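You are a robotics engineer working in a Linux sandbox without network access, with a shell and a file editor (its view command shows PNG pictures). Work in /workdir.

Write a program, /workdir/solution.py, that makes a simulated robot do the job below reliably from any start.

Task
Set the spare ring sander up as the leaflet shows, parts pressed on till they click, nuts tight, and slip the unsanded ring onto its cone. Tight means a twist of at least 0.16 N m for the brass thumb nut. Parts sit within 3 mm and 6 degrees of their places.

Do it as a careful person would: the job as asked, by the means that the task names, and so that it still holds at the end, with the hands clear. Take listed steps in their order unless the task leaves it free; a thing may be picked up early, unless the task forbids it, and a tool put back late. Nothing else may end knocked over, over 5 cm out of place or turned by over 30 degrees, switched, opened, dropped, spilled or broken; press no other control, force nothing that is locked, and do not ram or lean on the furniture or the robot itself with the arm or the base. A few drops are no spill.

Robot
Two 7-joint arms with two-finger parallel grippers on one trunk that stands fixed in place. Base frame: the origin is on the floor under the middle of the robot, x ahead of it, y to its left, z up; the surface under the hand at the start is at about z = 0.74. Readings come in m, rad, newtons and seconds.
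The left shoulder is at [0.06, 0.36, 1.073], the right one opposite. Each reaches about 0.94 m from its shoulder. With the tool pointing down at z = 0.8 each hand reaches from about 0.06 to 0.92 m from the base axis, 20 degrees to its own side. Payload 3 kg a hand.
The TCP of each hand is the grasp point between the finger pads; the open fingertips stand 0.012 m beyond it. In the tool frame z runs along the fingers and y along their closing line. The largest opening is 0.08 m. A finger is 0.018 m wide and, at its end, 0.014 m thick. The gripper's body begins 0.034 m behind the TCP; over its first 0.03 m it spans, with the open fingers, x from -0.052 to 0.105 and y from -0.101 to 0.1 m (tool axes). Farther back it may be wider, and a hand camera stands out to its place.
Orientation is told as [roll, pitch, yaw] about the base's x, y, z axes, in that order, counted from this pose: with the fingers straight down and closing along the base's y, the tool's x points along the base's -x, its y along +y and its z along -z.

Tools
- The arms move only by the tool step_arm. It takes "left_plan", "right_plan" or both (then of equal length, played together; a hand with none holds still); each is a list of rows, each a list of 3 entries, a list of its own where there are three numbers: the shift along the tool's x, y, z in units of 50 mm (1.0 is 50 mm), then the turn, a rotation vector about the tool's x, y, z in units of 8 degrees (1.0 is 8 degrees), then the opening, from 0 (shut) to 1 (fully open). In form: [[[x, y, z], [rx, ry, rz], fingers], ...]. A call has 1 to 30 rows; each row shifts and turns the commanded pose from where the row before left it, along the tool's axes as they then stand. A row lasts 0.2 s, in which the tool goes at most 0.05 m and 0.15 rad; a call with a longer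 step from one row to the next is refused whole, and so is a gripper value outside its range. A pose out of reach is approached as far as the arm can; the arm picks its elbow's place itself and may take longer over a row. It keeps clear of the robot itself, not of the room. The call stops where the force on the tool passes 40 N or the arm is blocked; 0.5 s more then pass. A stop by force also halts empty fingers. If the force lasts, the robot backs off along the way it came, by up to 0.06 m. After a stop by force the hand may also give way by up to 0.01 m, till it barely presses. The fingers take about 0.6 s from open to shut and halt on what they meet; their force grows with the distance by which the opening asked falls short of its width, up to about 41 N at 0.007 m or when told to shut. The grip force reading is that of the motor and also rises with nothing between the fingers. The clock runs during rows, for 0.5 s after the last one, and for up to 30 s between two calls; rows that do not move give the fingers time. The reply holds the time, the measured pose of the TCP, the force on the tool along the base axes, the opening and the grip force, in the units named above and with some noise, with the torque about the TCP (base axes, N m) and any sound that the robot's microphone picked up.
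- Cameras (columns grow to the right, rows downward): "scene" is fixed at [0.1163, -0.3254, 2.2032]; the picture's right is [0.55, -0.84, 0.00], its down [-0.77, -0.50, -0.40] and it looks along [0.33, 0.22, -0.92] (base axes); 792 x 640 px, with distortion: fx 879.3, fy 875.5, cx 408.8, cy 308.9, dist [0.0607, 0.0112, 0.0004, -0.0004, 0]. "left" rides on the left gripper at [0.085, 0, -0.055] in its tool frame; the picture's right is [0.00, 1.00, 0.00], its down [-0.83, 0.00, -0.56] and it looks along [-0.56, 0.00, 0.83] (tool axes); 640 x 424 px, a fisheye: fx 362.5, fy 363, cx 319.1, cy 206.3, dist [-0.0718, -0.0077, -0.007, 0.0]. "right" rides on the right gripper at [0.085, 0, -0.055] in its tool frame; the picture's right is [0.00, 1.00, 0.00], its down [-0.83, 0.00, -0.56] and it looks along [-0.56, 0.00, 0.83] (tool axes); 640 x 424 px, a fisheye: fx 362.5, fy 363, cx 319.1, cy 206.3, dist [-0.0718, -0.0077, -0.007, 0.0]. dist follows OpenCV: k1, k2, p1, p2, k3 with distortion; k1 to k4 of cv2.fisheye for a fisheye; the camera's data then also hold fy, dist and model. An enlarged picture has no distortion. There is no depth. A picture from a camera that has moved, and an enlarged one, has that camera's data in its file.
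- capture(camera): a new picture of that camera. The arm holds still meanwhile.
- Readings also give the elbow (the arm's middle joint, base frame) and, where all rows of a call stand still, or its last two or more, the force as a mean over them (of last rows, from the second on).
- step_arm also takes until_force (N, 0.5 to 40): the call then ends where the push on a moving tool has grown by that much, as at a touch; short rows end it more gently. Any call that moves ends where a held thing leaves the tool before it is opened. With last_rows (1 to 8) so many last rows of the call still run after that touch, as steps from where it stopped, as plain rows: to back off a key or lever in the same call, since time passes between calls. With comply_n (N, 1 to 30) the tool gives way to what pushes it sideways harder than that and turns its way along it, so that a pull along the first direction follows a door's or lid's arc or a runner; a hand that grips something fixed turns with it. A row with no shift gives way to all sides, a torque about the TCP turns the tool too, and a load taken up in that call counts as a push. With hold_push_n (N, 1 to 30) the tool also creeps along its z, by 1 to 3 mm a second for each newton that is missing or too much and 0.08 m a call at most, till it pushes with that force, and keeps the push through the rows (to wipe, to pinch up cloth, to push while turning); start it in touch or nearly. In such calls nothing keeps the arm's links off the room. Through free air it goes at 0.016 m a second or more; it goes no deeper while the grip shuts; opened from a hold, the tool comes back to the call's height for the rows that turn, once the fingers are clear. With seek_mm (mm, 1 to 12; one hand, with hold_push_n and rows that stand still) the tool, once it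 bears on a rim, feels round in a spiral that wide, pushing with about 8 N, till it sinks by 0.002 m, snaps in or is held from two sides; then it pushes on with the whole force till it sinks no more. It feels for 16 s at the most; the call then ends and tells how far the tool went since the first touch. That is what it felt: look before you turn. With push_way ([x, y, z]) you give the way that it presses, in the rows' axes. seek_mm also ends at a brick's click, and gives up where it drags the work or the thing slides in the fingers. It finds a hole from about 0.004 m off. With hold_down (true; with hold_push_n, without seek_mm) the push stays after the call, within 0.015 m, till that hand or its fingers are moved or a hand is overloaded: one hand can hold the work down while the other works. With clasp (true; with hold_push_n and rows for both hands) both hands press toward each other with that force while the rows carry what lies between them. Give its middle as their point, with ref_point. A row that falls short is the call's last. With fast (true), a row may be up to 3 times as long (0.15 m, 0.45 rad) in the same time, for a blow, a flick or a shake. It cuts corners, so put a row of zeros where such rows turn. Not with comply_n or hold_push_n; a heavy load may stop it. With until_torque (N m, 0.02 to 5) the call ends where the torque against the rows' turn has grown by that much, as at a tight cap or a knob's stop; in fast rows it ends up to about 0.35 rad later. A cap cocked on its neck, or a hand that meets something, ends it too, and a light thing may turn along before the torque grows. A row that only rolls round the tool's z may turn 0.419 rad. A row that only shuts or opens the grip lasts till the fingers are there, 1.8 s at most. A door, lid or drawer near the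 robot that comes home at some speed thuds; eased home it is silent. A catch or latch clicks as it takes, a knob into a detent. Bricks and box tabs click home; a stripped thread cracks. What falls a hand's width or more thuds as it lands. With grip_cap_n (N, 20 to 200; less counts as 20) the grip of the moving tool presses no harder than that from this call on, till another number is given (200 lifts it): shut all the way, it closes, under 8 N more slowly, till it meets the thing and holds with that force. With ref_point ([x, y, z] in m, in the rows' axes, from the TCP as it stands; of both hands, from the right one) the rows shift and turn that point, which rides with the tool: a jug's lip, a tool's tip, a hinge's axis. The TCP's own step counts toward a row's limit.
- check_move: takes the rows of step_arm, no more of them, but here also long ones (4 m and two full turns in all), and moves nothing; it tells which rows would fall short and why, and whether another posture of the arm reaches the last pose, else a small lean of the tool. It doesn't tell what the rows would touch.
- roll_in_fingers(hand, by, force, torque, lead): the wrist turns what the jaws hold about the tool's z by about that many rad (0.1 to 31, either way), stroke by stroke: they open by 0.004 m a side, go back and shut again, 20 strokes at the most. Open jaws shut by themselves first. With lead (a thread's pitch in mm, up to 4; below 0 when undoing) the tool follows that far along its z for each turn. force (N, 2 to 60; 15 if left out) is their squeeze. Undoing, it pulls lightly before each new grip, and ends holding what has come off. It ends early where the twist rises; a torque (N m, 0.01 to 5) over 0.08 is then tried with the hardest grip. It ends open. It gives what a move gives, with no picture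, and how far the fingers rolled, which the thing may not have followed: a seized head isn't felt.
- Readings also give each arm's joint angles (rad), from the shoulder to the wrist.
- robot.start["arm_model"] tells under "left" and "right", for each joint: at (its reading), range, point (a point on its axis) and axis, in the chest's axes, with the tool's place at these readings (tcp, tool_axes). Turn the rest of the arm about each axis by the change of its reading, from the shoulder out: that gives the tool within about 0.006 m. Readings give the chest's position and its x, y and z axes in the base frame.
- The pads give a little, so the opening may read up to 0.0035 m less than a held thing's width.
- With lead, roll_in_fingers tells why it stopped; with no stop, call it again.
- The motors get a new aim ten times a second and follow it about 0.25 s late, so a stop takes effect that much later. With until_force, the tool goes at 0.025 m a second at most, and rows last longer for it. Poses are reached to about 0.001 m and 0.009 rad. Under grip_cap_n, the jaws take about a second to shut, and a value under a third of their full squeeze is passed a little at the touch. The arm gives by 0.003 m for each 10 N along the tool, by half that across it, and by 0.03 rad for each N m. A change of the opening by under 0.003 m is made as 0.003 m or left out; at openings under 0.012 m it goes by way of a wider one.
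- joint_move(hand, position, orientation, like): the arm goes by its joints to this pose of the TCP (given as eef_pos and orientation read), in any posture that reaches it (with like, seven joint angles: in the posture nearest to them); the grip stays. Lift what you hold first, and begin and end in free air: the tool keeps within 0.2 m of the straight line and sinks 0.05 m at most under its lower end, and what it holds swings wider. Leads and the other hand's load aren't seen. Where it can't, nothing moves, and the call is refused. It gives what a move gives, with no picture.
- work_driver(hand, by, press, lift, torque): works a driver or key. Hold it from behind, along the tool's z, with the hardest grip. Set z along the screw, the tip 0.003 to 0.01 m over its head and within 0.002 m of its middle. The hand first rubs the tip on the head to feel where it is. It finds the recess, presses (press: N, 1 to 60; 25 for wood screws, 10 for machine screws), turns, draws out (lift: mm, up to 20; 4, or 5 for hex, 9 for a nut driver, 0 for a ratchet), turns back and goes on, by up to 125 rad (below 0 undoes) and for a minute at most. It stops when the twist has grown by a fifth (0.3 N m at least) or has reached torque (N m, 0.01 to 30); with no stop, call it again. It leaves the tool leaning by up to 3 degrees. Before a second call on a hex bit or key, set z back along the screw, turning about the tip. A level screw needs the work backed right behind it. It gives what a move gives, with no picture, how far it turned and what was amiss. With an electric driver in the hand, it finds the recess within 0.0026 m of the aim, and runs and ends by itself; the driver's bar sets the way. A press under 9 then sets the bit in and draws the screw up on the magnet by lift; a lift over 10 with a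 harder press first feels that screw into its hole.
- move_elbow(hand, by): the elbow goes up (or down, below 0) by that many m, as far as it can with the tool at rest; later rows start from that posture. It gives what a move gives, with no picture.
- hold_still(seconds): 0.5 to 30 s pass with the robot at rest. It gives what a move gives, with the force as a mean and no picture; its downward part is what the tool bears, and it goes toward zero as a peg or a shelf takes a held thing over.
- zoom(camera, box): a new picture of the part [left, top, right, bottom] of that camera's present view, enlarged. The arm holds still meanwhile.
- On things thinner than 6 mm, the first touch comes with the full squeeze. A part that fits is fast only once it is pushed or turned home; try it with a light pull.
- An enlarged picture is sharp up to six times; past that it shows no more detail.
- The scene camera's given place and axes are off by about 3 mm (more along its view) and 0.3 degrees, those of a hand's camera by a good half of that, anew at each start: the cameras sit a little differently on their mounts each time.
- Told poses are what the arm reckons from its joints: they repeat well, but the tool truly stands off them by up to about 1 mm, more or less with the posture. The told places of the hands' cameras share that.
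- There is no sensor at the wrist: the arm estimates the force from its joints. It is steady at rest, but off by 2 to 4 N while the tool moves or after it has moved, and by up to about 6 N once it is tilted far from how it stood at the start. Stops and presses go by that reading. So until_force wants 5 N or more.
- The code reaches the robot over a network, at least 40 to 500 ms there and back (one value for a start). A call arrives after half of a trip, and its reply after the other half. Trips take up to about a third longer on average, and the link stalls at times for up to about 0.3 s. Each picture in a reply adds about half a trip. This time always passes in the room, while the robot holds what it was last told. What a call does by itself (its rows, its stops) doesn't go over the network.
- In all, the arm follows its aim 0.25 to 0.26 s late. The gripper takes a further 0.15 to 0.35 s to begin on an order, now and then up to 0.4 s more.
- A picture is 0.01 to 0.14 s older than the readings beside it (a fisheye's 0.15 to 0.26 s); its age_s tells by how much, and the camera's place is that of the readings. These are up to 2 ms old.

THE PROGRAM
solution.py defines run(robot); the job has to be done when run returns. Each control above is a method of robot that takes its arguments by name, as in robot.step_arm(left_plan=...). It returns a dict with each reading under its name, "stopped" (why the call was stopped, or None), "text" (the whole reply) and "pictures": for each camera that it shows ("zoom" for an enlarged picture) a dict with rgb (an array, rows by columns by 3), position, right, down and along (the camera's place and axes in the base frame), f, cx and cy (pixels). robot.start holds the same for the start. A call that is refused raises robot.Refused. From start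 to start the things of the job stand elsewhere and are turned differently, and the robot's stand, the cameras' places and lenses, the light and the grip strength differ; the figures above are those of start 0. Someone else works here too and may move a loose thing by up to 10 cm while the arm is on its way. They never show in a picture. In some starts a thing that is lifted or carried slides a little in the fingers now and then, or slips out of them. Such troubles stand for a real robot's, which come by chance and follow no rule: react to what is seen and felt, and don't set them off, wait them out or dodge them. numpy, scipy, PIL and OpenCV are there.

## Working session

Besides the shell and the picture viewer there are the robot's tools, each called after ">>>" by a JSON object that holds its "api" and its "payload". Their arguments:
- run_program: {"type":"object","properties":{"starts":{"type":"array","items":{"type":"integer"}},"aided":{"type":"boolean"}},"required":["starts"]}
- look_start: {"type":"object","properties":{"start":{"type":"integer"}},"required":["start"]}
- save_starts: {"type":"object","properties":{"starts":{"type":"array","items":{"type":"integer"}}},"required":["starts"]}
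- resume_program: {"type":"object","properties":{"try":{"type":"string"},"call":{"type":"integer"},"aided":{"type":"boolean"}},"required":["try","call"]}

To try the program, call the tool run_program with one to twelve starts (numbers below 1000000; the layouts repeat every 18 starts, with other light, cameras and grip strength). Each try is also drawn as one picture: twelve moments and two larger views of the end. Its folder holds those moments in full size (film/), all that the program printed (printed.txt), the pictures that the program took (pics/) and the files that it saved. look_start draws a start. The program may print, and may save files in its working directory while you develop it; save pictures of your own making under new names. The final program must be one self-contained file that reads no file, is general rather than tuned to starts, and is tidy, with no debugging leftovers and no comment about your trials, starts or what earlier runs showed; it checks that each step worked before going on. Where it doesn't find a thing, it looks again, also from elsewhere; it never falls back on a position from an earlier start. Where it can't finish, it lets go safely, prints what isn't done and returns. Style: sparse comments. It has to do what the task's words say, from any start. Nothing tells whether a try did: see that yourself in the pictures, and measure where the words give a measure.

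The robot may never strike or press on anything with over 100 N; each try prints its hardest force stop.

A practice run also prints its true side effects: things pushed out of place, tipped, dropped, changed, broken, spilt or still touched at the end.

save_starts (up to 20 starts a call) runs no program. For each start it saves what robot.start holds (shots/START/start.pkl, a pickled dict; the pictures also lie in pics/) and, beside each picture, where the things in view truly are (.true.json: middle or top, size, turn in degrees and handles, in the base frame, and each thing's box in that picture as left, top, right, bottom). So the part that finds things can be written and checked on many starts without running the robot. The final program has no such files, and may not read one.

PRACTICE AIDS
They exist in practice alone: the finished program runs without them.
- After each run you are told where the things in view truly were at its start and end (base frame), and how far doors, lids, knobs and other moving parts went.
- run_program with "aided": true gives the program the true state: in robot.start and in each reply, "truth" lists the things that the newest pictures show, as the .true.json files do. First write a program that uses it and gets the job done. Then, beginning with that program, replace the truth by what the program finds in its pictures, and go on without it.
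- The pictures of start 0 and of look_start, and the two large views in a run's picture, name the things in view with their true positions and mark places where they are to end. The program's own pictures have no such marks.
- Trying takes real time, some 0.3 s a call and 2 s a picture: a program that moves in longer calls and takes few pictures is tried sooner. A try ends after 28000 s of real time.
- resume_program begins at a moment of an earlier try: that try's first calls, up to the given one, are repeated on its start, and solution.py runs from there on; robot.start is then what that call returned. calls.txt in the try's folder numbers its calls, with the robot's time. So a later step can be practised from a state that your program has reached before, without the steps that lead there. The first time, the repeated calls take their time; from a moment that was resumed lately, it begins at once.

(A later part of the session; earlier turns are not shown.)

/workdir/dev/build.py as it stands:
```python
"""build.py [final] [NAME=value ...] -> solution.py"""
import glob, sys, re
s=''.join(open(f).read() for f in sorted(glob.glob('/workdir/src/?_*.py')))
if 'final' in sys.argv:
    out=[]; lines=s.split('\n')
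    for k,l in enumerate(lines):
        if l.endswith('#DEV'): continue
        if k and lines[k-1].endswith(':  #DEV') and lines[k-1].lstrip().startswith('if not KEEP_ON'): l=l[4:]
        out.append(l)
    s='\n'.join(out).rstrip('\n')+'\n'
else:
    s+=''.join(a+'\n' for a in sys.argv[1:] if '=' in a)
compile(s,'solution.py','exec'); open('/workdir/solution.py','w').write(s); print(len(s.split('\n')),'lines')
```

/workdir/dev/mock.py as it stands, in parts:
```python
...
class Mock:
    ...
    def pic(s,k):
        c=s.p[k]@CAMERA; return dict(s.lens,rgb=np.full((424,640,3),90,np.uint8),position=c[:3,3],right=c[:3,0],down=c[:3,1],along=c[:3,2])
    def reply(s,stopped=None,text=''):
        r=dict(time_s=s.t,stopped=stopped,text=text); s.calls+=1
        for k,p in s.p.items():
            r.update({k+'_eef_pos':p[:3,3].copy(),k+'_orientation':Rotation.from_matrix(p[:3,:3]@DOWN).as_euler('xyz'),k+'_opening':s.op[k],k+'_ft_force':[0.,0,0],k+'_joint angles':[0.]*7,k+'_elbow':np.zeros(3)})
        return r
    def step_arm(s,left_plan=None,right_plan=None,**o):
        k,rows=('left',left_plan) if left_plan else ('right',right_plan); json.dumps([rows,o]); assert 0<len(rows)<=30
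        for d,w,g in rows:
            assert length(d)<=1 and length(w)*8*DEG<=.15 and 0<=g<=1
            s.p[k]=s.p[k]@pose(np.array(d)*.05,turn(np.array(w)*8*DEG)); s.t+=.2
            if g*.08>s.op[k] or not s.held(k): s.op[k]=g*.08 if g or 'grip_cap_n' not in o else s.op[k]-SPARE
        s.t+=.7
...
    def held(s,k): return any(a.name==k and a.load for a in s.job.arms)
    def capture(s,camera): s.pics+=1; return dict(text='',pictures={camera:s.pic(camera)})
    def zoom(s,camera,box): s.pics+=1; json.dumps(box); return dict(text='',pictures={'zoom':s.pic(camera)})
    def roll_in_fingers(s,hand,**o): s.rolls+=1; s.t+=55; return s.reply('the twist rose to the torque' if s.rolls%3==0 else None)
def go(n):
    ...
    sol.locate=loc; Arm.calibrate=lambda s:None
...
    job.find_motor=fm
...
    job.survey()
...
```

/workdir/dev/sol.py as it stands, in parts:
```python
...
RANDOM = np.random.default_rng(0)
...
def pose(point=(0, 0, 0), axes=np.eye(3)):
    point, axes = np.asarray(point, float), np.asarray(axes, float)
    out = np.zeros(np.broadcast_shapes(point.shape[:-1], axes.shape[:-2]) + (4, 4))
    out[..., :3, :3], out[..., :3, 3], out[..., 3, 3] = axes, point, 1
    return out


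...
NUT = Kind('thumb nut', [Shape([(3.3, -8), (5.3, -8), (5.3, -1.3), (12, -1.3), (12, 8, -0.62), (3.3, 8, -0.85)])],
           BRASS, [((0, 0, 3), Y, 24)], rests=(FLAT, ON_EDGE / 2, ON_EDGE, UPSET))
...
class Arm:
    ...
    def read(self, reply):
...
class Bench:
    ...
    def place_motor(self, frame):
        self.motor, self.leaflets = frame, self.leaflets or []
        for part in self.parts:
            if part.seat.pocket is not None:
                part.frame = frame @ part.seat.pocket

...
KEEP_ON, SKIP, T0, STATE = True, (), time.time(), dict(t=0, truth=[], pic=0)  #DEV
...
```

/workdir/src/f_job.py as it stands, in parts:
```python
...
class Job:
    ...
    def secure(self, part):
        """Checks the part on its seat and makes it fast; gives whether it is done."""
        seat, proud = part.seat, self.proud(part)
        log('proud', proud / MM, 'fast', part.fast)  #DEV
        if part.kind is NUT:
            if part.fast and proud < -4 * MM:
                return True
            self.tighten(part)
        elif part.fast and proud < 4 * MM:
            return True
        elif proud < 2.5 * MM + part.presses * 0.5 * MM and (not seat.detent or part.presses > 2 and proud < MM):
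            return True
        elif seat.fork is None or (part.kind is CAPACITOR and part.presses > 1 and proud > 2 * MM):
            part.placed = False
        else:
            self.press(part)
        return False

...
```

```bash
cd /workdir
python - <<'EOF'
def sub(old,new,cnt=1):
    global s
    assert s.count(old)==cnt,(s.count(old),old)
    s=s.replace(old,new)
p='/workdir/dev/mock.py'; s=open(p).read()
sub("return s.reply(text='heard: snap' if o.get('until_force',0)>=25 else '')","return s.reply(text='heard: snap' if sys._getframe(2).f_code.co_name=='push' and RANDOM.random()<.1 else '')")
sub("return dict(pictures={camera:s.pic(camera)})","return dict(text='',pictures={camera:s.pic(camera)})")
sub("return dict(pictures={'zoom':s.pic(camera)})","return dict(text='',pictures={'zoom':s.pic(camera)})")
sub("def fm(): job.bench.motor,job.bench.leaflets=w.motor,list(w.leaflets); return True","def fm(): job.bench.place_motor(w.motor); job.bench.leaflets=list(w.leaflets); return True")
sub("job.candidates=lambda part,*a:[(.8,w.parts[job.bench.parts.index(part)].frame)]","""def cands(part,*a):
        f=w.parts[job.bench.parts.index(part)].frame
        return [(.8,f if part.hint is None else pose(part.hint,f[:3,:3]))]
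    job.candidates=cands""")
open(p,'w').write(s)
EOF
cd dev; timeout 560 python mock.py 2; grep -v "approach\|push\|spots\|local" /tmp/log.txt | cut -c1-150 | head -90
```

```text
2 done [1, 1, 1, 1, 1, 1, 1, 1, 1, 1, 1, 1, 1, 1] sim 1075 calls 333 pics 111 cpu 61
25 == find dust pan
33 == find capacitor
42 == find capacitor cover
45 == find thumb nut
47 == find thumb nut
50 == rake capacitor left 90/35
59 gripped 23.0 for 23.0
60 stroke -31/-48/22 [92.0 48.0] [-14.4 78.7]
79 == find capacitor
94 stroke -55/-43/7 [77.6 126.7] [6.42 79.7]
114 == find capacitor
137 == carry capacitor left -5/-5 > -30/-5 False 0.15
147 gripped 32.0 for 32.0
158 == carry capacitor left 60/45 > -90/-35 False 2.06
166 gripped 40.0 for 40.0
180 == carry capacitor left -180/0 > -90/-0 True 0.78
193 gripped 26.0 for 26.0
206 in -1.49 clicks 0
213 HEARD [heard: snap]
217 proud -16.6 fast True
217 == carry capacitor cover left -107/-20 > -90/-20 True 0.37
226 gripped 46.8 for 46.8
241 in -1.52 clicks 0
243 proud -1.52 fast False
243 == rake thumb nut left 90/35
256 gripped 23.0 for 23.0
258 stroke -111/-37/-14 [-65.0 113.0] [-15.5 47.6]
276 == find thumb nut
297 == carry thumb nut left -42/-0 > 0/-0 True 0.00
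313 gripped 24.0 for 24.0
324 in -1.52 clicks 0
327 proud -1.52 fast False
327 == tighten left 0
387 rolled None [-0.01 0.00 -0.02]
445 rolled None [-0.01 0.00 -0.02]
502 STOPPED the twist rose to the torque
502 rolled the twist rose to the torque [-0.01 0.00 -0.02]
504 proud -6.00 fast True
504 == carry thumb nut left 91/-0 > 0/-0 True 0.00
515 gripped 24.0 for 24.0
527 in -1.52 clicks 0
530 proud -1.52 fast False
530 == tighten left 0
591 rolled None [-0.01 0.00 -0.02]
648 rolled None [-0.01 0.00 -0.02]
705 STOPPED the twist rose to the torque
705 rolled the twist rose to the torque [-0.01 0.00 -0.02]
707 proud -6.00 fast True
707 == carry flange left -90/-10 > -90/-10 True 0.69
720 gripped 33.9 for 33.9
734 in -1.52 clicks 0
737 proud -1.52 fast False
737 == carry emery drum left -90/-10 > -90/-10 True 0.09
744 gripped 53.8 for 53.8
758 in -1.49 clicks 0
760 proud -1.49 fast False
760 == carry felt wheel left -90/0 > -90/0 True 0.12
767 gripped 47.9 for 47.9
780 in -1.49 clicks 0
783 proud -1.49 fast False
783 == carry flange left -90/-5 > -90/-5 True 0.40
789 gripped 33.9 for 33.9
801 in -1.49 clicks 0
804 proud -1.50 fast False
804 == carry locking collar left -90/0 > -90/0 True 0.40
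811 gripped 25.9 for 25.9
822 in -1.50 clicks 0
824 HEARD [heard: snap]
825 HEARD [heard: snap]
828 proud -4.70 fast True
828 == carry dust pan right 77/-0 > 90/-0 True 0.50
844 gripped 2.80 for 2.80
855 in -1.45 clicks 0
857 proud -1.45 fast False
857 == carry steel taper right 90/-10 > 90/-10 True 0.94
868 gripped 23.0 for 23.0
880 in -1.54 clicks 0
888 proud -9.18 fast False
888 == press right 90/0
905 proud -9.18 fast False
905 == press right 90/0
921 proud -9.18 fast False
921 == press right 90/0
937 proud -9.18 fast False
937 == carry sandpaper cone right 90/0 > 90/0 True 0.53
943 gripped 27.0 for 27.0
961 in -1.46 clicks 0
964 proud -1.45 fast False
964 == press right 90/0
980 proud -1.45 fast False
```

```bash
cd /workdir && python - <<'EOF'
p='src/f_job.py'; s=open(p).read()
old="        if part.kind is NUT:\n            if part.fast"
assert s.count(old)==1
s=s.replace(old,"        if part.kind is NUT and 'tighten' in SKIP: return True  #DEV\n"+old)
open(p,'w').write(s)
EOF
python dev/build.py 'SKIP=["tighten"]'
```

```text
1673 lines
```

>>> {"api": "run_program", "payload": {"starts": [2,8,9,10,11,14,15,0,1,3,5,13], "aided": true}}

```text
start 2: the program ran to its end; ended at 965 s after 422 calls; force stops 0; side effects: none; picture: runs/014_start2/film.png
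truly, at the start (base frame, m): blue dust pan middle [0.77, -0.367, 0.758], turned 77.0 degrees; unsanded ring middle [0.612, -0.28, 0.759], turned 90.0 degrees; steel flange middle [0.612, 0.22, 0.765], turned -90.0 degrees; emery drum middle [0.612, 0.405, 0.774], turned -90.0 degrees; hard felt wheel middle [0.612, 0.28, 0.772], turned -90.0 degrees; steel flange middle [0.612, 0.345, 0.765], turned -90.0 degrees; capacitor cover middle [0.457, 0.301, 0.761], turned 73.0 degrees; steel taper middle [0.612, 0.023, 0.76], turned -118.0 degrees; sandpaper cone middle [0.612, -0.13, 0.761], turned 90.0 degrees; brass clamp ring middle [0.612, -0.225, 0.762], turned -180.0 degrees; black locking collar middle [0.612, 0.155, 0.761], turned 0.0 degrees; brass thumb nut middle [0.722, 0.213, 0.748], turned -177.0 degrees; brass thumb nut middle [0.648, 0.494, 0.748], turned 1.0 degrees
truly, at the end (base frame, m): blue dust pan middle [0.788, -0.095, 0.758], turned 90.0 degrees; unsanded ring middle [0.612, -0.28, 0.759], turned 90.0 degrees; steel flange middle [0.787, 0.26, 0.828], turned 0.0 degrees; emery drum middle [0.787, 0.231, 0.828], turned 0.0 degrees; hard felt wheel middle [0.787, 0.248, 0.828], turned 0.0 degrees; steel flange middle [0.787, 0.216, 0.828], turned 0.0 degrees; capacitor cover middle [0.786, 0.102, 0.923], turned 90.0 degrees; steel taper middle [0.787, -0.066, 0.828], turned 180.0 degrees; sandpaper cone middle [0.787, -0.089, 0.828], turned 172.0 degrees; brass clamp ring middle [0.787, -0.056, 0.828], turned 0.0 degrees; black locking collar middle [0.787, 0.274, 0.828], turned 0.0 degrees; black capacitor middle [0.875, 0.173, 0.753], turned 15.0 degrees; brass thumb nut middle [0.718, 0.26, 0.748], turned 166.0 degrees; brass thumb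 nut middle [0.787, 0.063, 0.958], turned -15.0 degrees
capacitor: the fingers did not close on it
capacitor: the fingers did not close on it
unsanded ring: the hand cannot get at it
unsanded ring: the hand cannot get at it
Not done: capacitor, thumb nut, unsanded ring

start 8: the program ran to its end; ended at 681 s after 306 calls; force stops 0; side effects: none; picture: runs/014_start8/film.png
truly, at the start (base frame, m): blue dust pan middle [0.744, -0.419, 0.758], turned 24.0 degrees; unsanded ring middle [0.612, -0.33, 0.759], turned 90.0 degrees; steel flange middle [0.612, 0.17, 0.765], turned -90.0 degrees; emery drum middle [0.612, 0.355, 0.774], turned -90.0 degrees; hard felt wheel middle [0.612, 0.23, 0.772], turned -90.0 degrees; steel flange middle [0.612, 0.295, 0.765], turned -90.0 degrees; capacitor cover middle [0.812, 0.277, 0.761], turned 141.0 degrees; steel taper middle [0.612, -0.027, 0.76], turned -118.0 degrees; sandpaper cone middle [0.612, -0.18, 0.761], turned 90.0 degrees; brass clamp ring middle [0.612, -0.275, 0.762], turned -180.0 degrees; black locking collar middle [0.612, 0.105, 0.761], turned 0.0 degrees; black capacitor middle [0.866, 0.172, 0.753], turned 148.0 degrees; brass thumb nut middle [0.827, 0.389, 0.748], turned 10.0 degrees; brass thumb nut middle [0.501, 0.282, 0.748], turned 45.0 degrees
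truly, at the end (base frame, m): blue dust pan middle [0.787, -0.144, 0.758], turned 90.0 degrees; unsanded ring middle [0.796, -0.198, 0.755], turned -107.0 degrees; steel flange middle [0.787, 0.211, 0.828], turned 0.0 degrees; emery drum middle [0.787, 0.181, 0.828], turned -180.0 degrees; hard felt wheel middle [0.787, 0.198, 0.828], turned -180.0 degrees; capacitor cover middle [0.786, 0.051, 0.923], turned 90.0 degrees; steel taper middle [0.612, -0.027, 0.76], turned -118.0 degrees; sandpaper cone middle [0.787, -0.14, 0.754], turned 129.0 degrees; brass clamp ring middle [0.785, -0.032, 0.744], turned 91.0 degrees; black locking collar middle [0.787, 0.224, 0.828], turned 0.0 degrees; brass thumb nut middle [0.787, 0.087, 0.958], turned -142.0 degrees; brass thumb nut middle [0.787, 0.013, 0.958], turned -105.0 degrees
capacitor: it is not where it was
capacitor: the hand cannot get at it
steel taper: the hand cannot get at it
steel taper: the hand cannot get at it
sandpaper cone: it is not on its seat
sandpaper cone: the hand cannot get at it
clamp ring: it is not on its seat
clamp ring: the hand cannot get at it
unsanded ring: it is not on its seat
unsanded ring: the hand cannot get at it
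Not done: capacitor, steel taper, sandpaper cone, clamp ring, unsanded ring

start 9: the program ran to its end; ended at 750 s after 374 calls; force stops 0; side effects: none; picture: runs/014_start9/film.png
truly, at the start (base frame, m): blue dust pan middle [0.654, -0.452, 0.758], turned -165.0 degrees; unsanded ring middle [0.562, -0.33, 0.759], turned 90.0 degrees; steel flange middle [0.562, 0.17, 0.765], turned -90.0 degrees; emery drum middle [0.562, 0.355, 0.774], turned -90.0 degrees; hard felt wheel middle [0.562, 0.23, 0.772], turned -90.0 degrees; steel flange middle [0.562, 0.295, 0.765], turned -90.0 degrees; capacitor cover middle [0.797, 0.465, 0.761], turned -71.0 degrees; steel taper middle [0.562, -0.027, 0.76], turned -118.0 degrees; sandpaper cone middle [0.562, -0.18, 0.761], turned 90.0 degrees; brass clamp ring middle [0.562, -0.275, 0.762], turned -180.0 degrees; black locking collar middle [0.562, 0.105, 0.761], turned 0.0 degrees; black capacitor middle [0.632, 0.499, 0.753], turned -162.0 degrees; brass thumb nut middle [0.389, 0.194, 0.748], turned -108.0 degrees; brass thumb nut middle [0.819, 0.128, 0.748], turned -143.0 degrees; leaflet middle [0.9, -0.324, 0.873], turned -91.0 degrees
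truly, at the end (base frame, m): blue dust pan middle [0.737, -0.145, 0.758], turned -90.0 degrees; unsanded ring middle [0.737, -0.126, 0.828], turned -52.0 degrees; steel flange middle [0.737, 0.21, 0.828], turned 0.0 degrees; emery drum middle [0.737, 0.181, 0.828], turned 0.0 degrees; hard felt wheel middle [0.737, 0.198, 0.828], turned 0.0 degrees; steel flange middle [0.737, 0.166, 0.827], turned 180.0 degrees; capacitor cover middle [0.737, 0.05, 0.923], turned -90.0 degrees; steel taper middle [0.737, -0.116, 0.828], turned 179.0 degrees; sandpaper cone middle [0.737, -0.139, 0.828], turned 175.0 degrees; brass clamp ring middle [0.737, -0.106, 0.828], turned 13.0 degrees; black locking collar middle [0.737, 0.224, 0.828], turned 0.0 degrees; black capacitor middle [0.632, 0.499, 0.753], turned -162.0 degrees; brass thumb nut middle [0.737, 0.013, 0.958], turned 99.0 degrees; brass thumb nut middle [0.807, 0.172, 0.748], turned -105.0 degrees
capacitor cover: it is not where it was
Not done: capacitor, thumb nut

start 10: the program ran to its end; ended at 1137 s after 454 calls; force stops 0; side effects: none; picture: runs/014_start10/film.png
truly, at the start (base frame, m): blue dust pan middle [0.598, -0.497, 0.758], turned 173.0 degrees; unsanded ring middle [0.612, -0.38, 0.759], turned 90.0 degrees; steel flange middle [0.612, 0.12, 0.765], turned -90.0 degrees; emery drum middle [0.612, 0.305, 0.774], turned -90.0 degrees; hard felt wheel middle [0.612, 0.18, 0.772], turned -90.0 degrees; steel flange middle [0.612, 0.245, 0.765], turned -90.0 degrees; capacitor cover middle [0.795, 0.392, 0.761], turned -139.0 degrees; steel taper middle [0.612, -0.077, 0.76], turned -118.0 degrees; sandpaper cone middle [0.612, -0.23, 0.761], turned 90.0 degrees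; brass clamp ring middle [0.612, -0.325, 0.762], turned -180.0 degrees; black locking collar middle [0.612, 0.055, 0.761], turned 0.0 degrees; black capacitor middle [0.873, 0.072, 0.753], turned 166.0 degrees; brass thumb nut middle [0.815, 0.169, 0.748], turned -164.0 degrees; brass thumb nut middle [0.736, -0.096, 0.748], turned 0.0 degrees
truly, at the end (base frame, m): blue dust pan middle [0.789, -0.196, 0.758], turned -90.0 degrees; unsanded ring middle [0.787, -0.176, 0.828], turned 82.0 degrees; steel flange middle [0.787, 0.16, 0.828], turned 180.0 degrees; emery drum middle [0.787, 0.131, 0.828], turned 180.0 degrees; hard felt wheel middle [0.787, 0.148, 0.828], turned 180.0 degrees; steel flange middle [0.787, 0.116, 0.828], turned 180.0 degrees; capacitor cover middle [0.786, 0.001, 0.923], turned -90.0 degrees; steel taper middle [0.787, -0.166, 0.828], turned 180.0 degrees; sandpaper cone middle [0.787, -0.189, 0.828], turned 8.0 degrees; brass clamp ring middle [0.787, -0.156, 0.828], turned 3.0 degrees; black locking collar middle [0.787, 0.174, 0.828], turned -180.0 degrees; brass thumb nut middle [0.787, -0.037, 0.958], turned -44.0 degrees; brass thumb nut middle [0.701, -0.092, 0.748], turned -37.0 degrees
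Not done: capacitor, thumb nut

start 11: the program ran to its end; ended at 697 s after 336 calls; force stops 0; side effects: none; picture: runs/014_start11/film.png
truly, at the start (base frame, m): blue dust pan middle [0.661, -0.421, 0.758], turned 71.0 degrees; unsanded ring middle [0.612, -0.28, 0.759], turned 90.0 degrees; steel flange middle [0.612, 0.22, 0.765], turned -90.0 degrees; emery drum middle [0.612, 0.405, 0.774], turned -90.0 degrees; hard felt wheel middle [0.612, 0.28, 0.772], turned -90.0 degrees; steel flange middle [0.612, 0.345, 0.765], turned -90.0 degrees; capacitor cover middle [0.849, 0.43, 0.761], turned 175.0 degrees; steel taper middle [0.612, 0.023, 0.76], turned -118.0 degrees; sandpaper cone middle [0.612, -0.13, 0.761], turned 90.0 degrees; brass clamp ring middle [0.612, -0.225, 0.762], turned -180.0 degrees; black locking collar middle [0.612, 0.155, 0.761], turned 0.0 degrees; black capacitor middle [0.812, 0.232, 0.753], turned -109.0 degrees; brass thumb nut middle [0.461, 0.263, 0.748], turned -90.0 degrees; brass thumb nut middle [0.731, 0.321, 0.748], turned 125.0 degrees
truly, at the end (base frame, m): blue dust pan middle [0.787, -0.095, 0.758], turned -90.0 degrees; unsanded ring middle [0.81, -0.114, 0.755], turned -27.0 degrees; steel flange middle [0.787, 0.26, 0.828], turned 180.0 degrees; emery drum middle [0.787, 0.231, 0.828], turned 0.0 degrees; hard felt wheel middle [0.787, 0.248, 0.828], turned 0.0 degrees; steel flange middle [0.787, 0.216, 0.828], turned 0.0 degrees; capacitor cover middle [0.786, 0.099, 0.923], turned 90.0 degrees; steel taper middle [0.612, 0.023, 0.76], turned -118.0 degrees; sandpaper cone middle [0.781, -0.091, 0.754], turned 18.0 degrees; brass clamp ring middle [0.817, -0.043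, 0.748], turned -137.0 degrees; black locking collar middle [0.787, 0.274, 0.828], turned -180.0 degrees; black capacitor middle [0.812, 0.232, 0.753], turned -109.0 degrees; brass thumb nut middle [0.787, 0.063, 0.958], turned 120.0 degrees; brass thumb nut middle [0.787, 0.137, 0.958], turned 123.0 degrees
capacitor: it is not where it was
capacitor: the hand cannot get at it
steel taper: the hand cannot get at it
steel taper: the hand cannot get at it
sandpaper cone: it is not on its seat
sandpaper cone: the hand cannot get at it
clamp ring: it is not on its seat
unsanded ring: it is not on its seat
unsanded ring: the hand cannot get at it
Not done: capacitor, steel taper, sandpaper cone, clamp ring, unsanded ring

start 14: the program ran to its end; ended at 791 s after 357 calls; force stops 0; side effects: none; picture: runs/014_start14/film.png
truly, at the start (base frame, m): blue dust pan middle [0.659, -0.504, 0.758], turned 65.0 degrees; unsanded ring middle [0.562, -0.38, 0.759], turned 90.0 degrees; steel flange middle [0.562, 0.12, 0.765], turned -90.0 degrees; emery drum middle [0.562, 0.305, 0.774], turned -90.0 degrees; hard felt wheel middle [0.562, 0.18, 0.772], turned -90.0 degrees; steel flange middle [0.562, 0.245, 0.765], turned -90.0 degrees; capacitor cover middle [0.905, 0.148, 0.761], turned 108.0 degrees; steel taper middle [0.562, -0.077, 0.76], turned -118.0 degrees; sandpaper cone middle [0.562, -0.23, 0.761], turned 90.0 degrees; brass clamp ring middle [0.562, -0.325, 0.762], turned -180.0 degrees; black locking collar middle [0.562, 0.055, 0.761], turned 0.0 degrees; black capacitor middle [0.751, 0.342, 0.753], turned -118.0 degrees; brass thumb nut middle [0.781, 0.214, 0.748], turned -68.0 degrees; brass thumb nut middle [0.381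, 0.192, 0.748], turned 71.0 degrees; leaflet middle [0.918, -0.376, 0.873], turned -97.0 degrees
truly, at the end (base frame, m): blue dust pan middle [0.738, -0.195, 0.758], turned 90.0 degrees; unsanded ring middle [0.562, -0.38, 0.759], turned 90.0 degrees; steel flange middle [0.737, 0.16, 0.828], turned 0.0 degrees; emery drum middle [0.737, 0.131, 0.828], turned 0.0 degrees; hard felt wheel middle [0.737, 0.148, 0.828], turned 0.0 degrees; capacitor cover middle [0.784, 0.129, 0.761], turned 107.0 degrees; steel taper middle [0.737, -0.166, 0.828], turned 180.0 degrees; sandpaper cone middle [0.737, -0.189, 0.828], turned 2.0 degrees; brass clamp ring middle [0.737, -0.156, 0.828], turned 0.0 degrees; black locking collar middle [0.737, 0.174, 0.828], turned 0.0 degrees; black capacitor middle [0.698, 0.291, 0.753], turned -149.0 degrees; brass thumb nut middle [0.737, 0.037, 0.958], turned 36.0 degrees; brass thumb nut middle [0.737, -0.037, 0.958], turned -1.0 degrees; large plain band middle [0.552, 0.574, 0.745], turned -50.0 degrees
capacitor: it slipped out of the fingers
capacitor: the left arm was stopped: stopped in row 7 (left hand): the held thing left the tool; the commanded pose is now the measured one
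thumb nut: it is not where it was
unsanded ring: the hand cannot get at it
unsanded ring: the hand cannot get at it
Not done: capacitor, capacitor cover, unsanded ring

start 15: the program ran to its end; ended at 736 s after 358 calls; force stops 0; side effects: none; picture: runs/014_start15/film.png
truly, at the start (base frame, m): blue dust pan middle [0.734, -0.508, 0.758], turned -80.0 degrees; unsanded ring middle [0.562, -0.38, 0.759], turned 90.0 degrees; steel flange middle [0.562, 0.12, 0.765], turned -90.0 degrees; emery drum middle [0.562, 0.305, 0.774], turned -90.0 degrees; hard felt wheel middle [0.562, 0.18, 0.772], turned -90.0 degrees; steel flange middle [0.562, 0.245, 0.765], turned -90.0 degrees; capacitor cover middle [0.754, 0.335, 0.761], turned -68.0 degrees; steel taper middle [0.562, -0.077, 0.76], turned -118.0 degrees; sandpaper cone middle [0.562, -0.23, 0.761], turned 90.0 degrees; brass clamp ring middle [0.562, -0.325, 0.762], turned -180.0 degrees; black locking collar middle [0.562, 0.055, 0.761], turned 0.0 degrees; black capacitor middle [0.508, 0.436, 0.753], turned -15.0 degrees; brass thumb nut middle [0.787, 0.201, 0.748], turned -81.0 degrees; brass thumb nut middle [0.843, 0.118, 0.748], turned 133.0 degrees
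truly, at the end (base frame, m): blue dust pan middle [0.737, -0.195, 0.758], turned -90.0 degrees; unsanded ring middle [0.737, -0.176, 0.827], turned 91.0 degrees; steel flange middle [0.737, 0.16, 0.828], turned 0.0 degrees; emery drum middle [0.737, 0.131, 0.828], turned 0.0 degrees; hard felt wheel middle [0.737, 0.148, 0.828], turned 0.0 degrees; steel flange middle [0.737, 0.116, 0.828], turned 180.0 degrees; capacitor cover middle [0.738, -0.001, 0.923], turned -90.0 degrees; steel taper middle [0.737, -0.166, 0.828], turned 5.0 degrees; sandpaper cone middle [0.737, -0.189, 0.828], turned 171.0 degrees; brass clamp ring middle [0.737, -0.156, 0.828], turned 176.0 degrees; black locking collar middle [0.737, 0.174, 0.828], turned 0.0 degrees; brass thumb nut middle [0.737, -0.037, 0.958], turned -113.0 degrees; brass thumb nut middle [0.793, 0.13, 0.748], turned 171.0 degrees; large plain band middle [0.552, 0.574, 0.745], turned -50.0 degrees; medium plain band middle [0.554, 0.643, 0.745], turned -46.0 degrees
Not done: thumb nut

start 0: the program ran to its end; ended at 872 s after 377 calls; force stops 0; side effects: none; picture: runs/014_start0/film.png
truly, at the start (base frame, m): blue dust pan middle [0.694, -0.442, 0.758], turned -9.0 degrees; unsanded ring middle [0.562, -0.33, 0.759], turned 90.0 degrees; steel flange middle [0.562, 0.17, 0.765], turned -90.0 degrees; emery drum middle [0.562, 0.355, 0.774], turned -90.0 degrees; hard felt wheel middle [0.562, 0.23, 0.772], turned -90.0 degrees; steel flange middle [0.562, 0.295, 0.765], turned -90.0 degrees; capacitor cover middle [0.794, 0.223, 0.761], turned 61.0 degrees; steel taper middle [0.562, -0.027, 0.76], turned -118.0 degrees; sandpaper cone middle [0.562, -0.18, 0.761],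 turned 90.0 degrees; brass clamp ring middle [0.562, -0.275, 0.762], turned -180.0 degrees; black locking collar middle [0.562, 0.105, 0.761], turned 0.0 degrees; black capacitor middle [0.82, 0.389, 0.753], turned -22.0 degrees; brass thumb nut middle [0.723, 0.422, 0.748], turned 116.0 degrees; brass thumb nut middle [0.367, 0.169, 0.748], turned 14.0 degrees
truly, at the end (base frame, m): blue dust pan middle [0.737, -0.145, 0.758], turned 90.0 degrees; unsanded ring middle [0.562, -0.33, 0.759], turned 90.0 degrees; steel flange middle [0.737, 0.21, 0.828], turned 0.0 degrees; emery drum middle [0.737, 0.181, 0.828], turned 0.0 degrees; hard felt wheel middle [0.737, 0.198, 0.828], turned 0.0 degrees; steel flange middle [0.737, 0.166, 0.827], turned -180.0 degrees; capacitor cover middle [0.738, 0.05, 0.923], turned 90.0 degrees; steel taper middle [0.737, -0.116, 0.828], turned 1.0 degrees; sandpaper cone middle [0.737, -0.139, 0.828], turned 178.0 degrees; brass clamp ring middle [0.737, -0.106, 0.828], turned 180.0 degrees; black locking collar middle [0.737, 0.224, 0.828], turned 0.0 degrees; brass thumb nut middle [0.734, 0.403, 0.752], turned 110.0 degrees; brass thumb nut middle [0.737, 0.013, 0.958], turned -137.0 degrees; large plain band middle [0.552, 0.624, 0.745], turned -50.0 degrees
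thumb nut: it is not where it was
unsanded ring: the hand cannot get at it
unsanded ring: the hand cannot get at it
Not done: thumb nut, unsanded ring

start 1: the program ran to its end; ended at 743 s after 361 calls; force stops 0; side effects: none; picture: runs/014_start1/film.png
truly, at the start (base frame, m): blue dust pan middle [0.734, -0.635, 0.758], turned 124.0 degrees; unsanded ring middle [0.562, -0.63, 0.759], turned 90.0 degrees; steel flange middle [0.562, -0.13, 0.765], turned -90.0 degrees; emery drum middle [0.562, 0.055, 0.774], turned -90.0 degrees; hard felt wheel middle [0.562, -0.07, 0.772], turned -90.0 degrees; steel flange middle [0.562, -0.005, 0.765], turned -90.0 degrees; capacitor cover middle [0.83, -0.084, 0.761], turned 24.0 degrees; steel taper middle [0.562, -0.327, 0.76], turned -118.0 degrees; sandpaper cone middle [0.562, -0.48, 0.761], turned 90.0 degrees; brass clamp ring middle [0.562, -0.575, 0.762], turned -180.0 degrees; black locking collar middle [0.562, -0.195, 0.761], turned 0.0 degrees; black capacitor middle [0.867, 0.204, 0.753], turned 113.0 degrees; brass thumb nut middle [0.847, 0.033, 0.748], turned 73.0 degrees; brass thumb nut middle [0.414, -0.279, 0.748], turned 17.0 degrees
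truly, at the end (base frame, m): blue dust pan middle [0.738, -0.445, 0.758], turned 90.0 degrees; unsanded ring middle [0.737, -0.426, 0.828], turned 0.0 degrees; steel flange middle [0.737, -0.09, 0.827], turned -180.0 degrees; emery drum middle [0.737, -0.119, 0.828], turned 0.0 degrees; hard felt wheel middle [0.737, -0.102, 0.828], turned 180.0 degrees; steel flange middle [0.737, -0.134, 0.828], turned 180.0 degrees; capacitor cover middle [0.737, -0.249, 0.923], turned -90.0 degrees; steel taper middle [0.737, -0.416, 0.828], turned 5.0 degrees; sandpaper cone middle [0.737, -0.439, 0.828], turned 177.0 degrees; brass clamp ring middle [0.737, -0.406, 0.828], turned 129.0 degrees; black locking collar middle [0.737, -0.076, 0.828], turned -180.0 degrees; brass thumb nut middle [0.737, -0.213, 0.958], turned 43.0 degrees; brass thumb nut middle [0.737, -0.287, 0.958], turned -57.0 degrees; largest beaded band middle [0.554, 0.466, 0.747], turned -111.0 degrees
The sander is set up and the ring is on its cone.

start 3: the program ran to its end; ended at 663 s after 349 calls; force stops 0; side effects: none; picture: runs/014_start3/film.png
truly, at the start (base frame, m): blue dust pan middle [0.746, -0.48, 0.758], turned -98.0 degrees; unsanded ring middle [0.612, -0.43, 0.759], turned 90.0 degrees; steel flange middle [0.612, 0.07, 0.765], turned -90.0 degrees; emery drum middle [0.612, 0.255, 0.774], turned -90.0 degrees; hard felt wheel middle [0.612, 0.13, 0.772], turned -90.0 degrees; steel flange middle [0.612, 0.195, 0.765], turned -90.0 degrees; capacitor cover middle [0.638, 0.371, 0.761], turned 38.0 degrees; steel taper middle [0.612, -0.127, 0.76], turned -118.0 degrees; sandpaper cone middle [0.612, -0.28, 0.761], turned 90.0 degrees; brass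 clamp ring middle [0.612, -0.375, 0.762], turned -180.0 degrees; black locking collar middle [0.612, 0.005, 0.761], turned 0.0 degrees; black capacitor middle [0.695, 0.138, 0.753], turned -176.0 degrees; brass thumb nut middle [0.917, 0.166, 0.748], turned 8.0 degrees; brass thumb nut middle [0.485, 0.186, 0.748], turned 68.0 degrees
truly, at the end (base frame, m): blue dust pan middle [0.788, -0.245, 0.758], turned -90.0 degrees; unsanded ring middle [0.787, -0.226, 0.827], turned 15.0 degrees; steel flange middle [0.787, 0.11, 0.828], turned -180.0 degrees; emery drum middle [0.787, 0.081, 0.828], turned 0.0 degrees; hard felt wheel middle [0.787, 0.098, 0.828], turned 0.0 degrees; steel flange middle [0.787, 0.066, 0.828], turned -180.0 degrees; capacitor cover middle [0.787, -0.049, 0.923], turned 90.0 degrees; steel taper middle [0.787, -0.216, 0.828], turned 4.0 degrees; sandpaper cone middle [0.787, -0.239, 0.828], turned 178.0 degrees; brass clamp ring middle [0.787, -0.206, 0.828], turned 163.0 degrees; black locking collar middle [0.787, 0.124, 0.828], turned 0.0 degrees; black capacitor middle [0.787, -0.05, 0.918], turned 91.0 degrees; brass thumb nut middle [0.787, -0.013, 0.958], turned 54.0 degrees; brass thumb nut middle [0.787, -0.087, 0.958], turned -51.0 degrees
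The sander is set up and the ring is on its cone.

start 5: the program ran to its end; ended at 639 s after 338 calls; force stops 0; side effects: none; picture: runs/014_start5/film.png
truly, at the start (base frame, m): blue dust pan middle [0.626, -0.516, 0.758], turned -54.0 degrees; unsanded ring middle [0.562, -0.38, 0.759], turned 90.0 degrees; steel flange middle [0.562, 0.12, 0.765], turned -90.0 degrees; emery drum middle [0.562, 0.305, 0.774], turned -90.0 degrees; hard felt wheel middle [0.562, 0.18, 0.772], turned -90.0 degrees; steel flange middle [0.562, 0.245, 0.765], turned -90.0 degrees; capacitor cover middle [0.79, 0.275, 0.761], turned 60.0 degrees; steel taper middle [0.562, -0.077, 0.76], turned -118.0 degrees; sandpaper cone middle [0.562, -0.23, 0.761], turned 90.0 degrees; brass clamp ring middle [0.562, -0.325, 0.762], turned -180.0 degrees; black locking collar middle [0.562, 0.055, 0.761], turned 0.0 degrees; black capacitor middle [0.773, 0.436, 0.753], turned -154.0 degrees; brass thumb nut middle [0.634, 0.275, 0.748], turned 13.0 degrees; brass thumb nut middle [0.693, 0.329, 0.748], turned 163.0 degrees
truly, at the end (base frame, m): blue dust pan middle [0.738, -0.195, 0.758], turned 90.0 degrees; unsanded ring middle [0.737, -0.176, 0.828], turned 160.0 degrees; steel flange middle [0.737, 0.16, 0.828], turned 0.0 degrees; emery drum middle [0.737, 0.131, 0.828], turned -180.0 degrees; hard felt wheel middle [0.737, 0.148, 0.828], turned 0.0 degrees; steel flange middle [0.737, 0.116, 0.827], turned -180.0 degrees; capacitor cover middle [0.738, 0.0, 0.923], turned 91.0 degrees; steel taper middle [0.737, -0.166, 0.828], turned 7.0 degrees; sandpaper cone middle [0.737, -0.189, 0.828], turned 5.0 degrees; brass clamp ring middle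 [0.737, -0.156, 0.828], turned 175.0 degrees; black locking collar middle [0.737, 0.174, 0.828], turned -180.0 degrees; brass thumb nut middle [0.737, -0.037, 0.958], turned -138.0 degrees; brass thumb nut middle [0.737, 0.037, 0.958], turned 162.0 degrees; large plain band middle [0.552, 0.574, 0.745], turned -50.0 degrees; medium plain band middle [0.554, 0.643, 0.745], turned -46.0 degrees
The sander is set up and the ring is on its cone.

start 13: the program ran to its end; ended at 759 s after 368 calls; force stops 0; side effects: none; picture: runs/014_start13/film.png
truly, at the start (base frame, m): blue dust pan middle [0.727, -0.54, 0.758], turned -100.0 degrees; unsanded ring middle [0.562, -0.43, 0.759], turned 90.0 degrees; steel flange middle [0.562, 0.07, 0.765], turned -90.0 degrees; emery drum middle [0.562, 0.255, 0.774], turned -90.0 degrees; hard felt wheel middle [0.562, 0.13, 0.772], turned -90.0 degrees; steel flange middle [0.562, 0.195, 0.765], turned -90.0 degrees; capacitor cover middle [0.848, 0.163, 0.761], turned 14.0 degrees; steel taper middle [0.562, -0.127, 0.76], turned -118.0 degrees; sandpaper cone middle [0.562, -0.28, 0.761], turned 90.0 degrees; brass clamp ring middle [0.562, -0.375, 0.762], turned -180.0 degrees; black locking collar middle [0.562, 0.005, 0.761], turned 0.0 degrees; black capacitor middle [0.822, 0.244, 0.753], turned 38.0 degrees; brass thumb nut middle [0.841, 0.328, 0.748], turned 74.0 degrees; brass thumb nut middle [0.707, 0.076, 0.748], turned -70.0 degrees
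truly, at the end (base frame, m): blue dust pan middle [0.737, -0.245, 0.758], turned -90.0 degrees; unsanded ring middle [0.737, -0.226, 0.828], turned 179.0 degrees; emery drum middle [0.737, 0.081, 0.828], turned 0.0 degrees; hard felt wheel middle [0.737, 0.098, 0.828], turned 0.0 degrees; steel flange middle [0.737, 0.066, 0.827], turned -180.0 degrees; capacitor cover middle [0.737, -0.049, 0.923], turned -90.0 degrees; steel taper middle [0.737, -0.216, 0.828], turned 168.0 degrees; sandpaper cone middle [0.737, -0.239, 0.828], turned 178.0 degrees; brass clamp ring middle [0.737, -0.206, 0.828], turned 173.0 degrees; black locking collar middle [0.737, 0.124, 0.828], turned 0.0 degrees; black capacitor middle [0.737, -0.05, 0.919], turned 90.0 degrees; brass thumb nut middle [0.737, -0.087, 0.958], turned 28.0 degrees; brass thumb nut middle [0.737, -0.013, 0.958], turned 66.0 degrees; large plain band middle [0.552, 0.524, 0.745], turned -50.0 degrees; medium plain band middle [0.554, 0.593, 0.745], turned -46.0 degrees; largest beaded band middle [0.554, 0.666, 0.747], turned -111.0 degrees
capacitor: it is not where it was
The sander is set up and the ring is on its cone.
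```

```bash
cd /workdir; for n in 2 8 9 10 11 14 15 0 1 3 5 13; do echo "--- $n"; grep -h "TROUBLE\|CRASH\|STOPPED\|Error" runs/014_start$n/log.txt | grep -v "sank and bears" | cut -c1-150; done
```

```text
--- 2
287 TROUBLE capacitor the fingers did not close on it
298 TROUBLE capacitor the fingers did not close on it
301 TROUBLE capacitor it is not where it was
490 TROUBLE thumb nut the thumb nut was not found
928 TROUBLE unsanded ring the hand cannot get at it
928 TROUBLE unsanded ring the hand cannot get at it
928 TROUBLE unsanded ring the hand cannot get at it
--- 8
96 TROUBLE capacitor it is not where it was
102 TROUBLE capacitor the hand cannot get at it
102 TROUBLE capacitor the hand cannot get at it
429 TROUBLE steel taper the hand cannot get at it
429 TROUBLE steel taper the hand cannot get at it
429 TROUBLE steel taper the hand cannot get at it
487 TROUBLE sandpaper cone it is not on its seat
503 TROUBLE sandpaper cone the hand cannot get at it
503 TROUBLE sandpaper cone the hand cannot get at it
571 TROUBLE clamp ring it is not on its seat
584 TROUBLE clamp ring the hand cannot get at it
584 TROUBLE clamp ring the hand cannot get at it
635 TROUBLE unsanded ring it is not on its seat
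672 TROUBLE unsanded ring the hand cannot get at it
672 TROUBLE unsanded ring the hand cannot get at it
--- 9
127 TROUBLE capacitor the dust pan was not found
200 TROUBLE capacitor cover it is not where it was
333 TROUBLE thumb nut the thumb nut was not found
--- 10
397 TROUBLE capacitor the capacitor was not found
588 TROUBLE thumb nut the thumb nut was not found
--- 11
89 TROUBLE capacitor it is not where it was
93 TROUBLE capacitor the hand cannot get at it
93 TROUBLE capacitor the hand cannot get at it
409 TROUBLE steel taper the hand cannot get at it
409 TROUBLE steel taper the hand cannot get at it
409 TROUBLE steel taper the hand cannot get at it
454 TROUBLE sandpaper cone it is not on its seat
460 TROUBLE sandpaper cone the hand cannot get at it
460 TROUBLE sandpaper cone the hand cannot get at it
516 TROUBLE clamp ring it is not on its seat
586 TROUBLE clamp ring the clamp ring was not found
662 TROUBLE unsanded ring it is not on its seat
688 TROUBLE unsanded ring the hand cannot get at it
688 TROUBLE unsanded ring the hand cannot get at it
--- 14
97 STOPPED stopped in row 4 (left hand): the held thing left the tool; the commanded pose is now the measured one
97 TROUBLE capacitor it slipped out of the fingers
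115 STOPPED stopped in row 7 (left hand): the held thing left the tool; the commanded pose is now the measured one
115 TROUBLE capacitor the left arm was stopped: stopped in row 7 (left hand): the held thing left the tool; the commanded pose is now the measured one
120 TROUBLE capacitor it slipped out of the fingers
281 TROUBLE capacitor cover the capacitor cover was not found
367 TROUBLE thumb nut it is not where it was
755 TROUBLE unsanded ring the hand cannot get at it
755 TROUBLE unsanded ring the hand cannot get at it
755 TROUBLE unsanded ring the hand cannot get at it
--- 15
296 TROUBLE thumb nut the thumb nut was not found
--- 0
217 TROUBLE thumb nut it is not where it was
398 TROUBLE thumb nut the thumb nut was not found
835 TROUBLE unsanded ring the hand cannot get at it
835 TROUBLE unsanded ring the hand cannot get at it
835 TROUBLE unsanded ring the hand cannot get at it
--- 1
--- 3
--- 5
--- 13
78 TROUBLE capacitor it is not where it was
```

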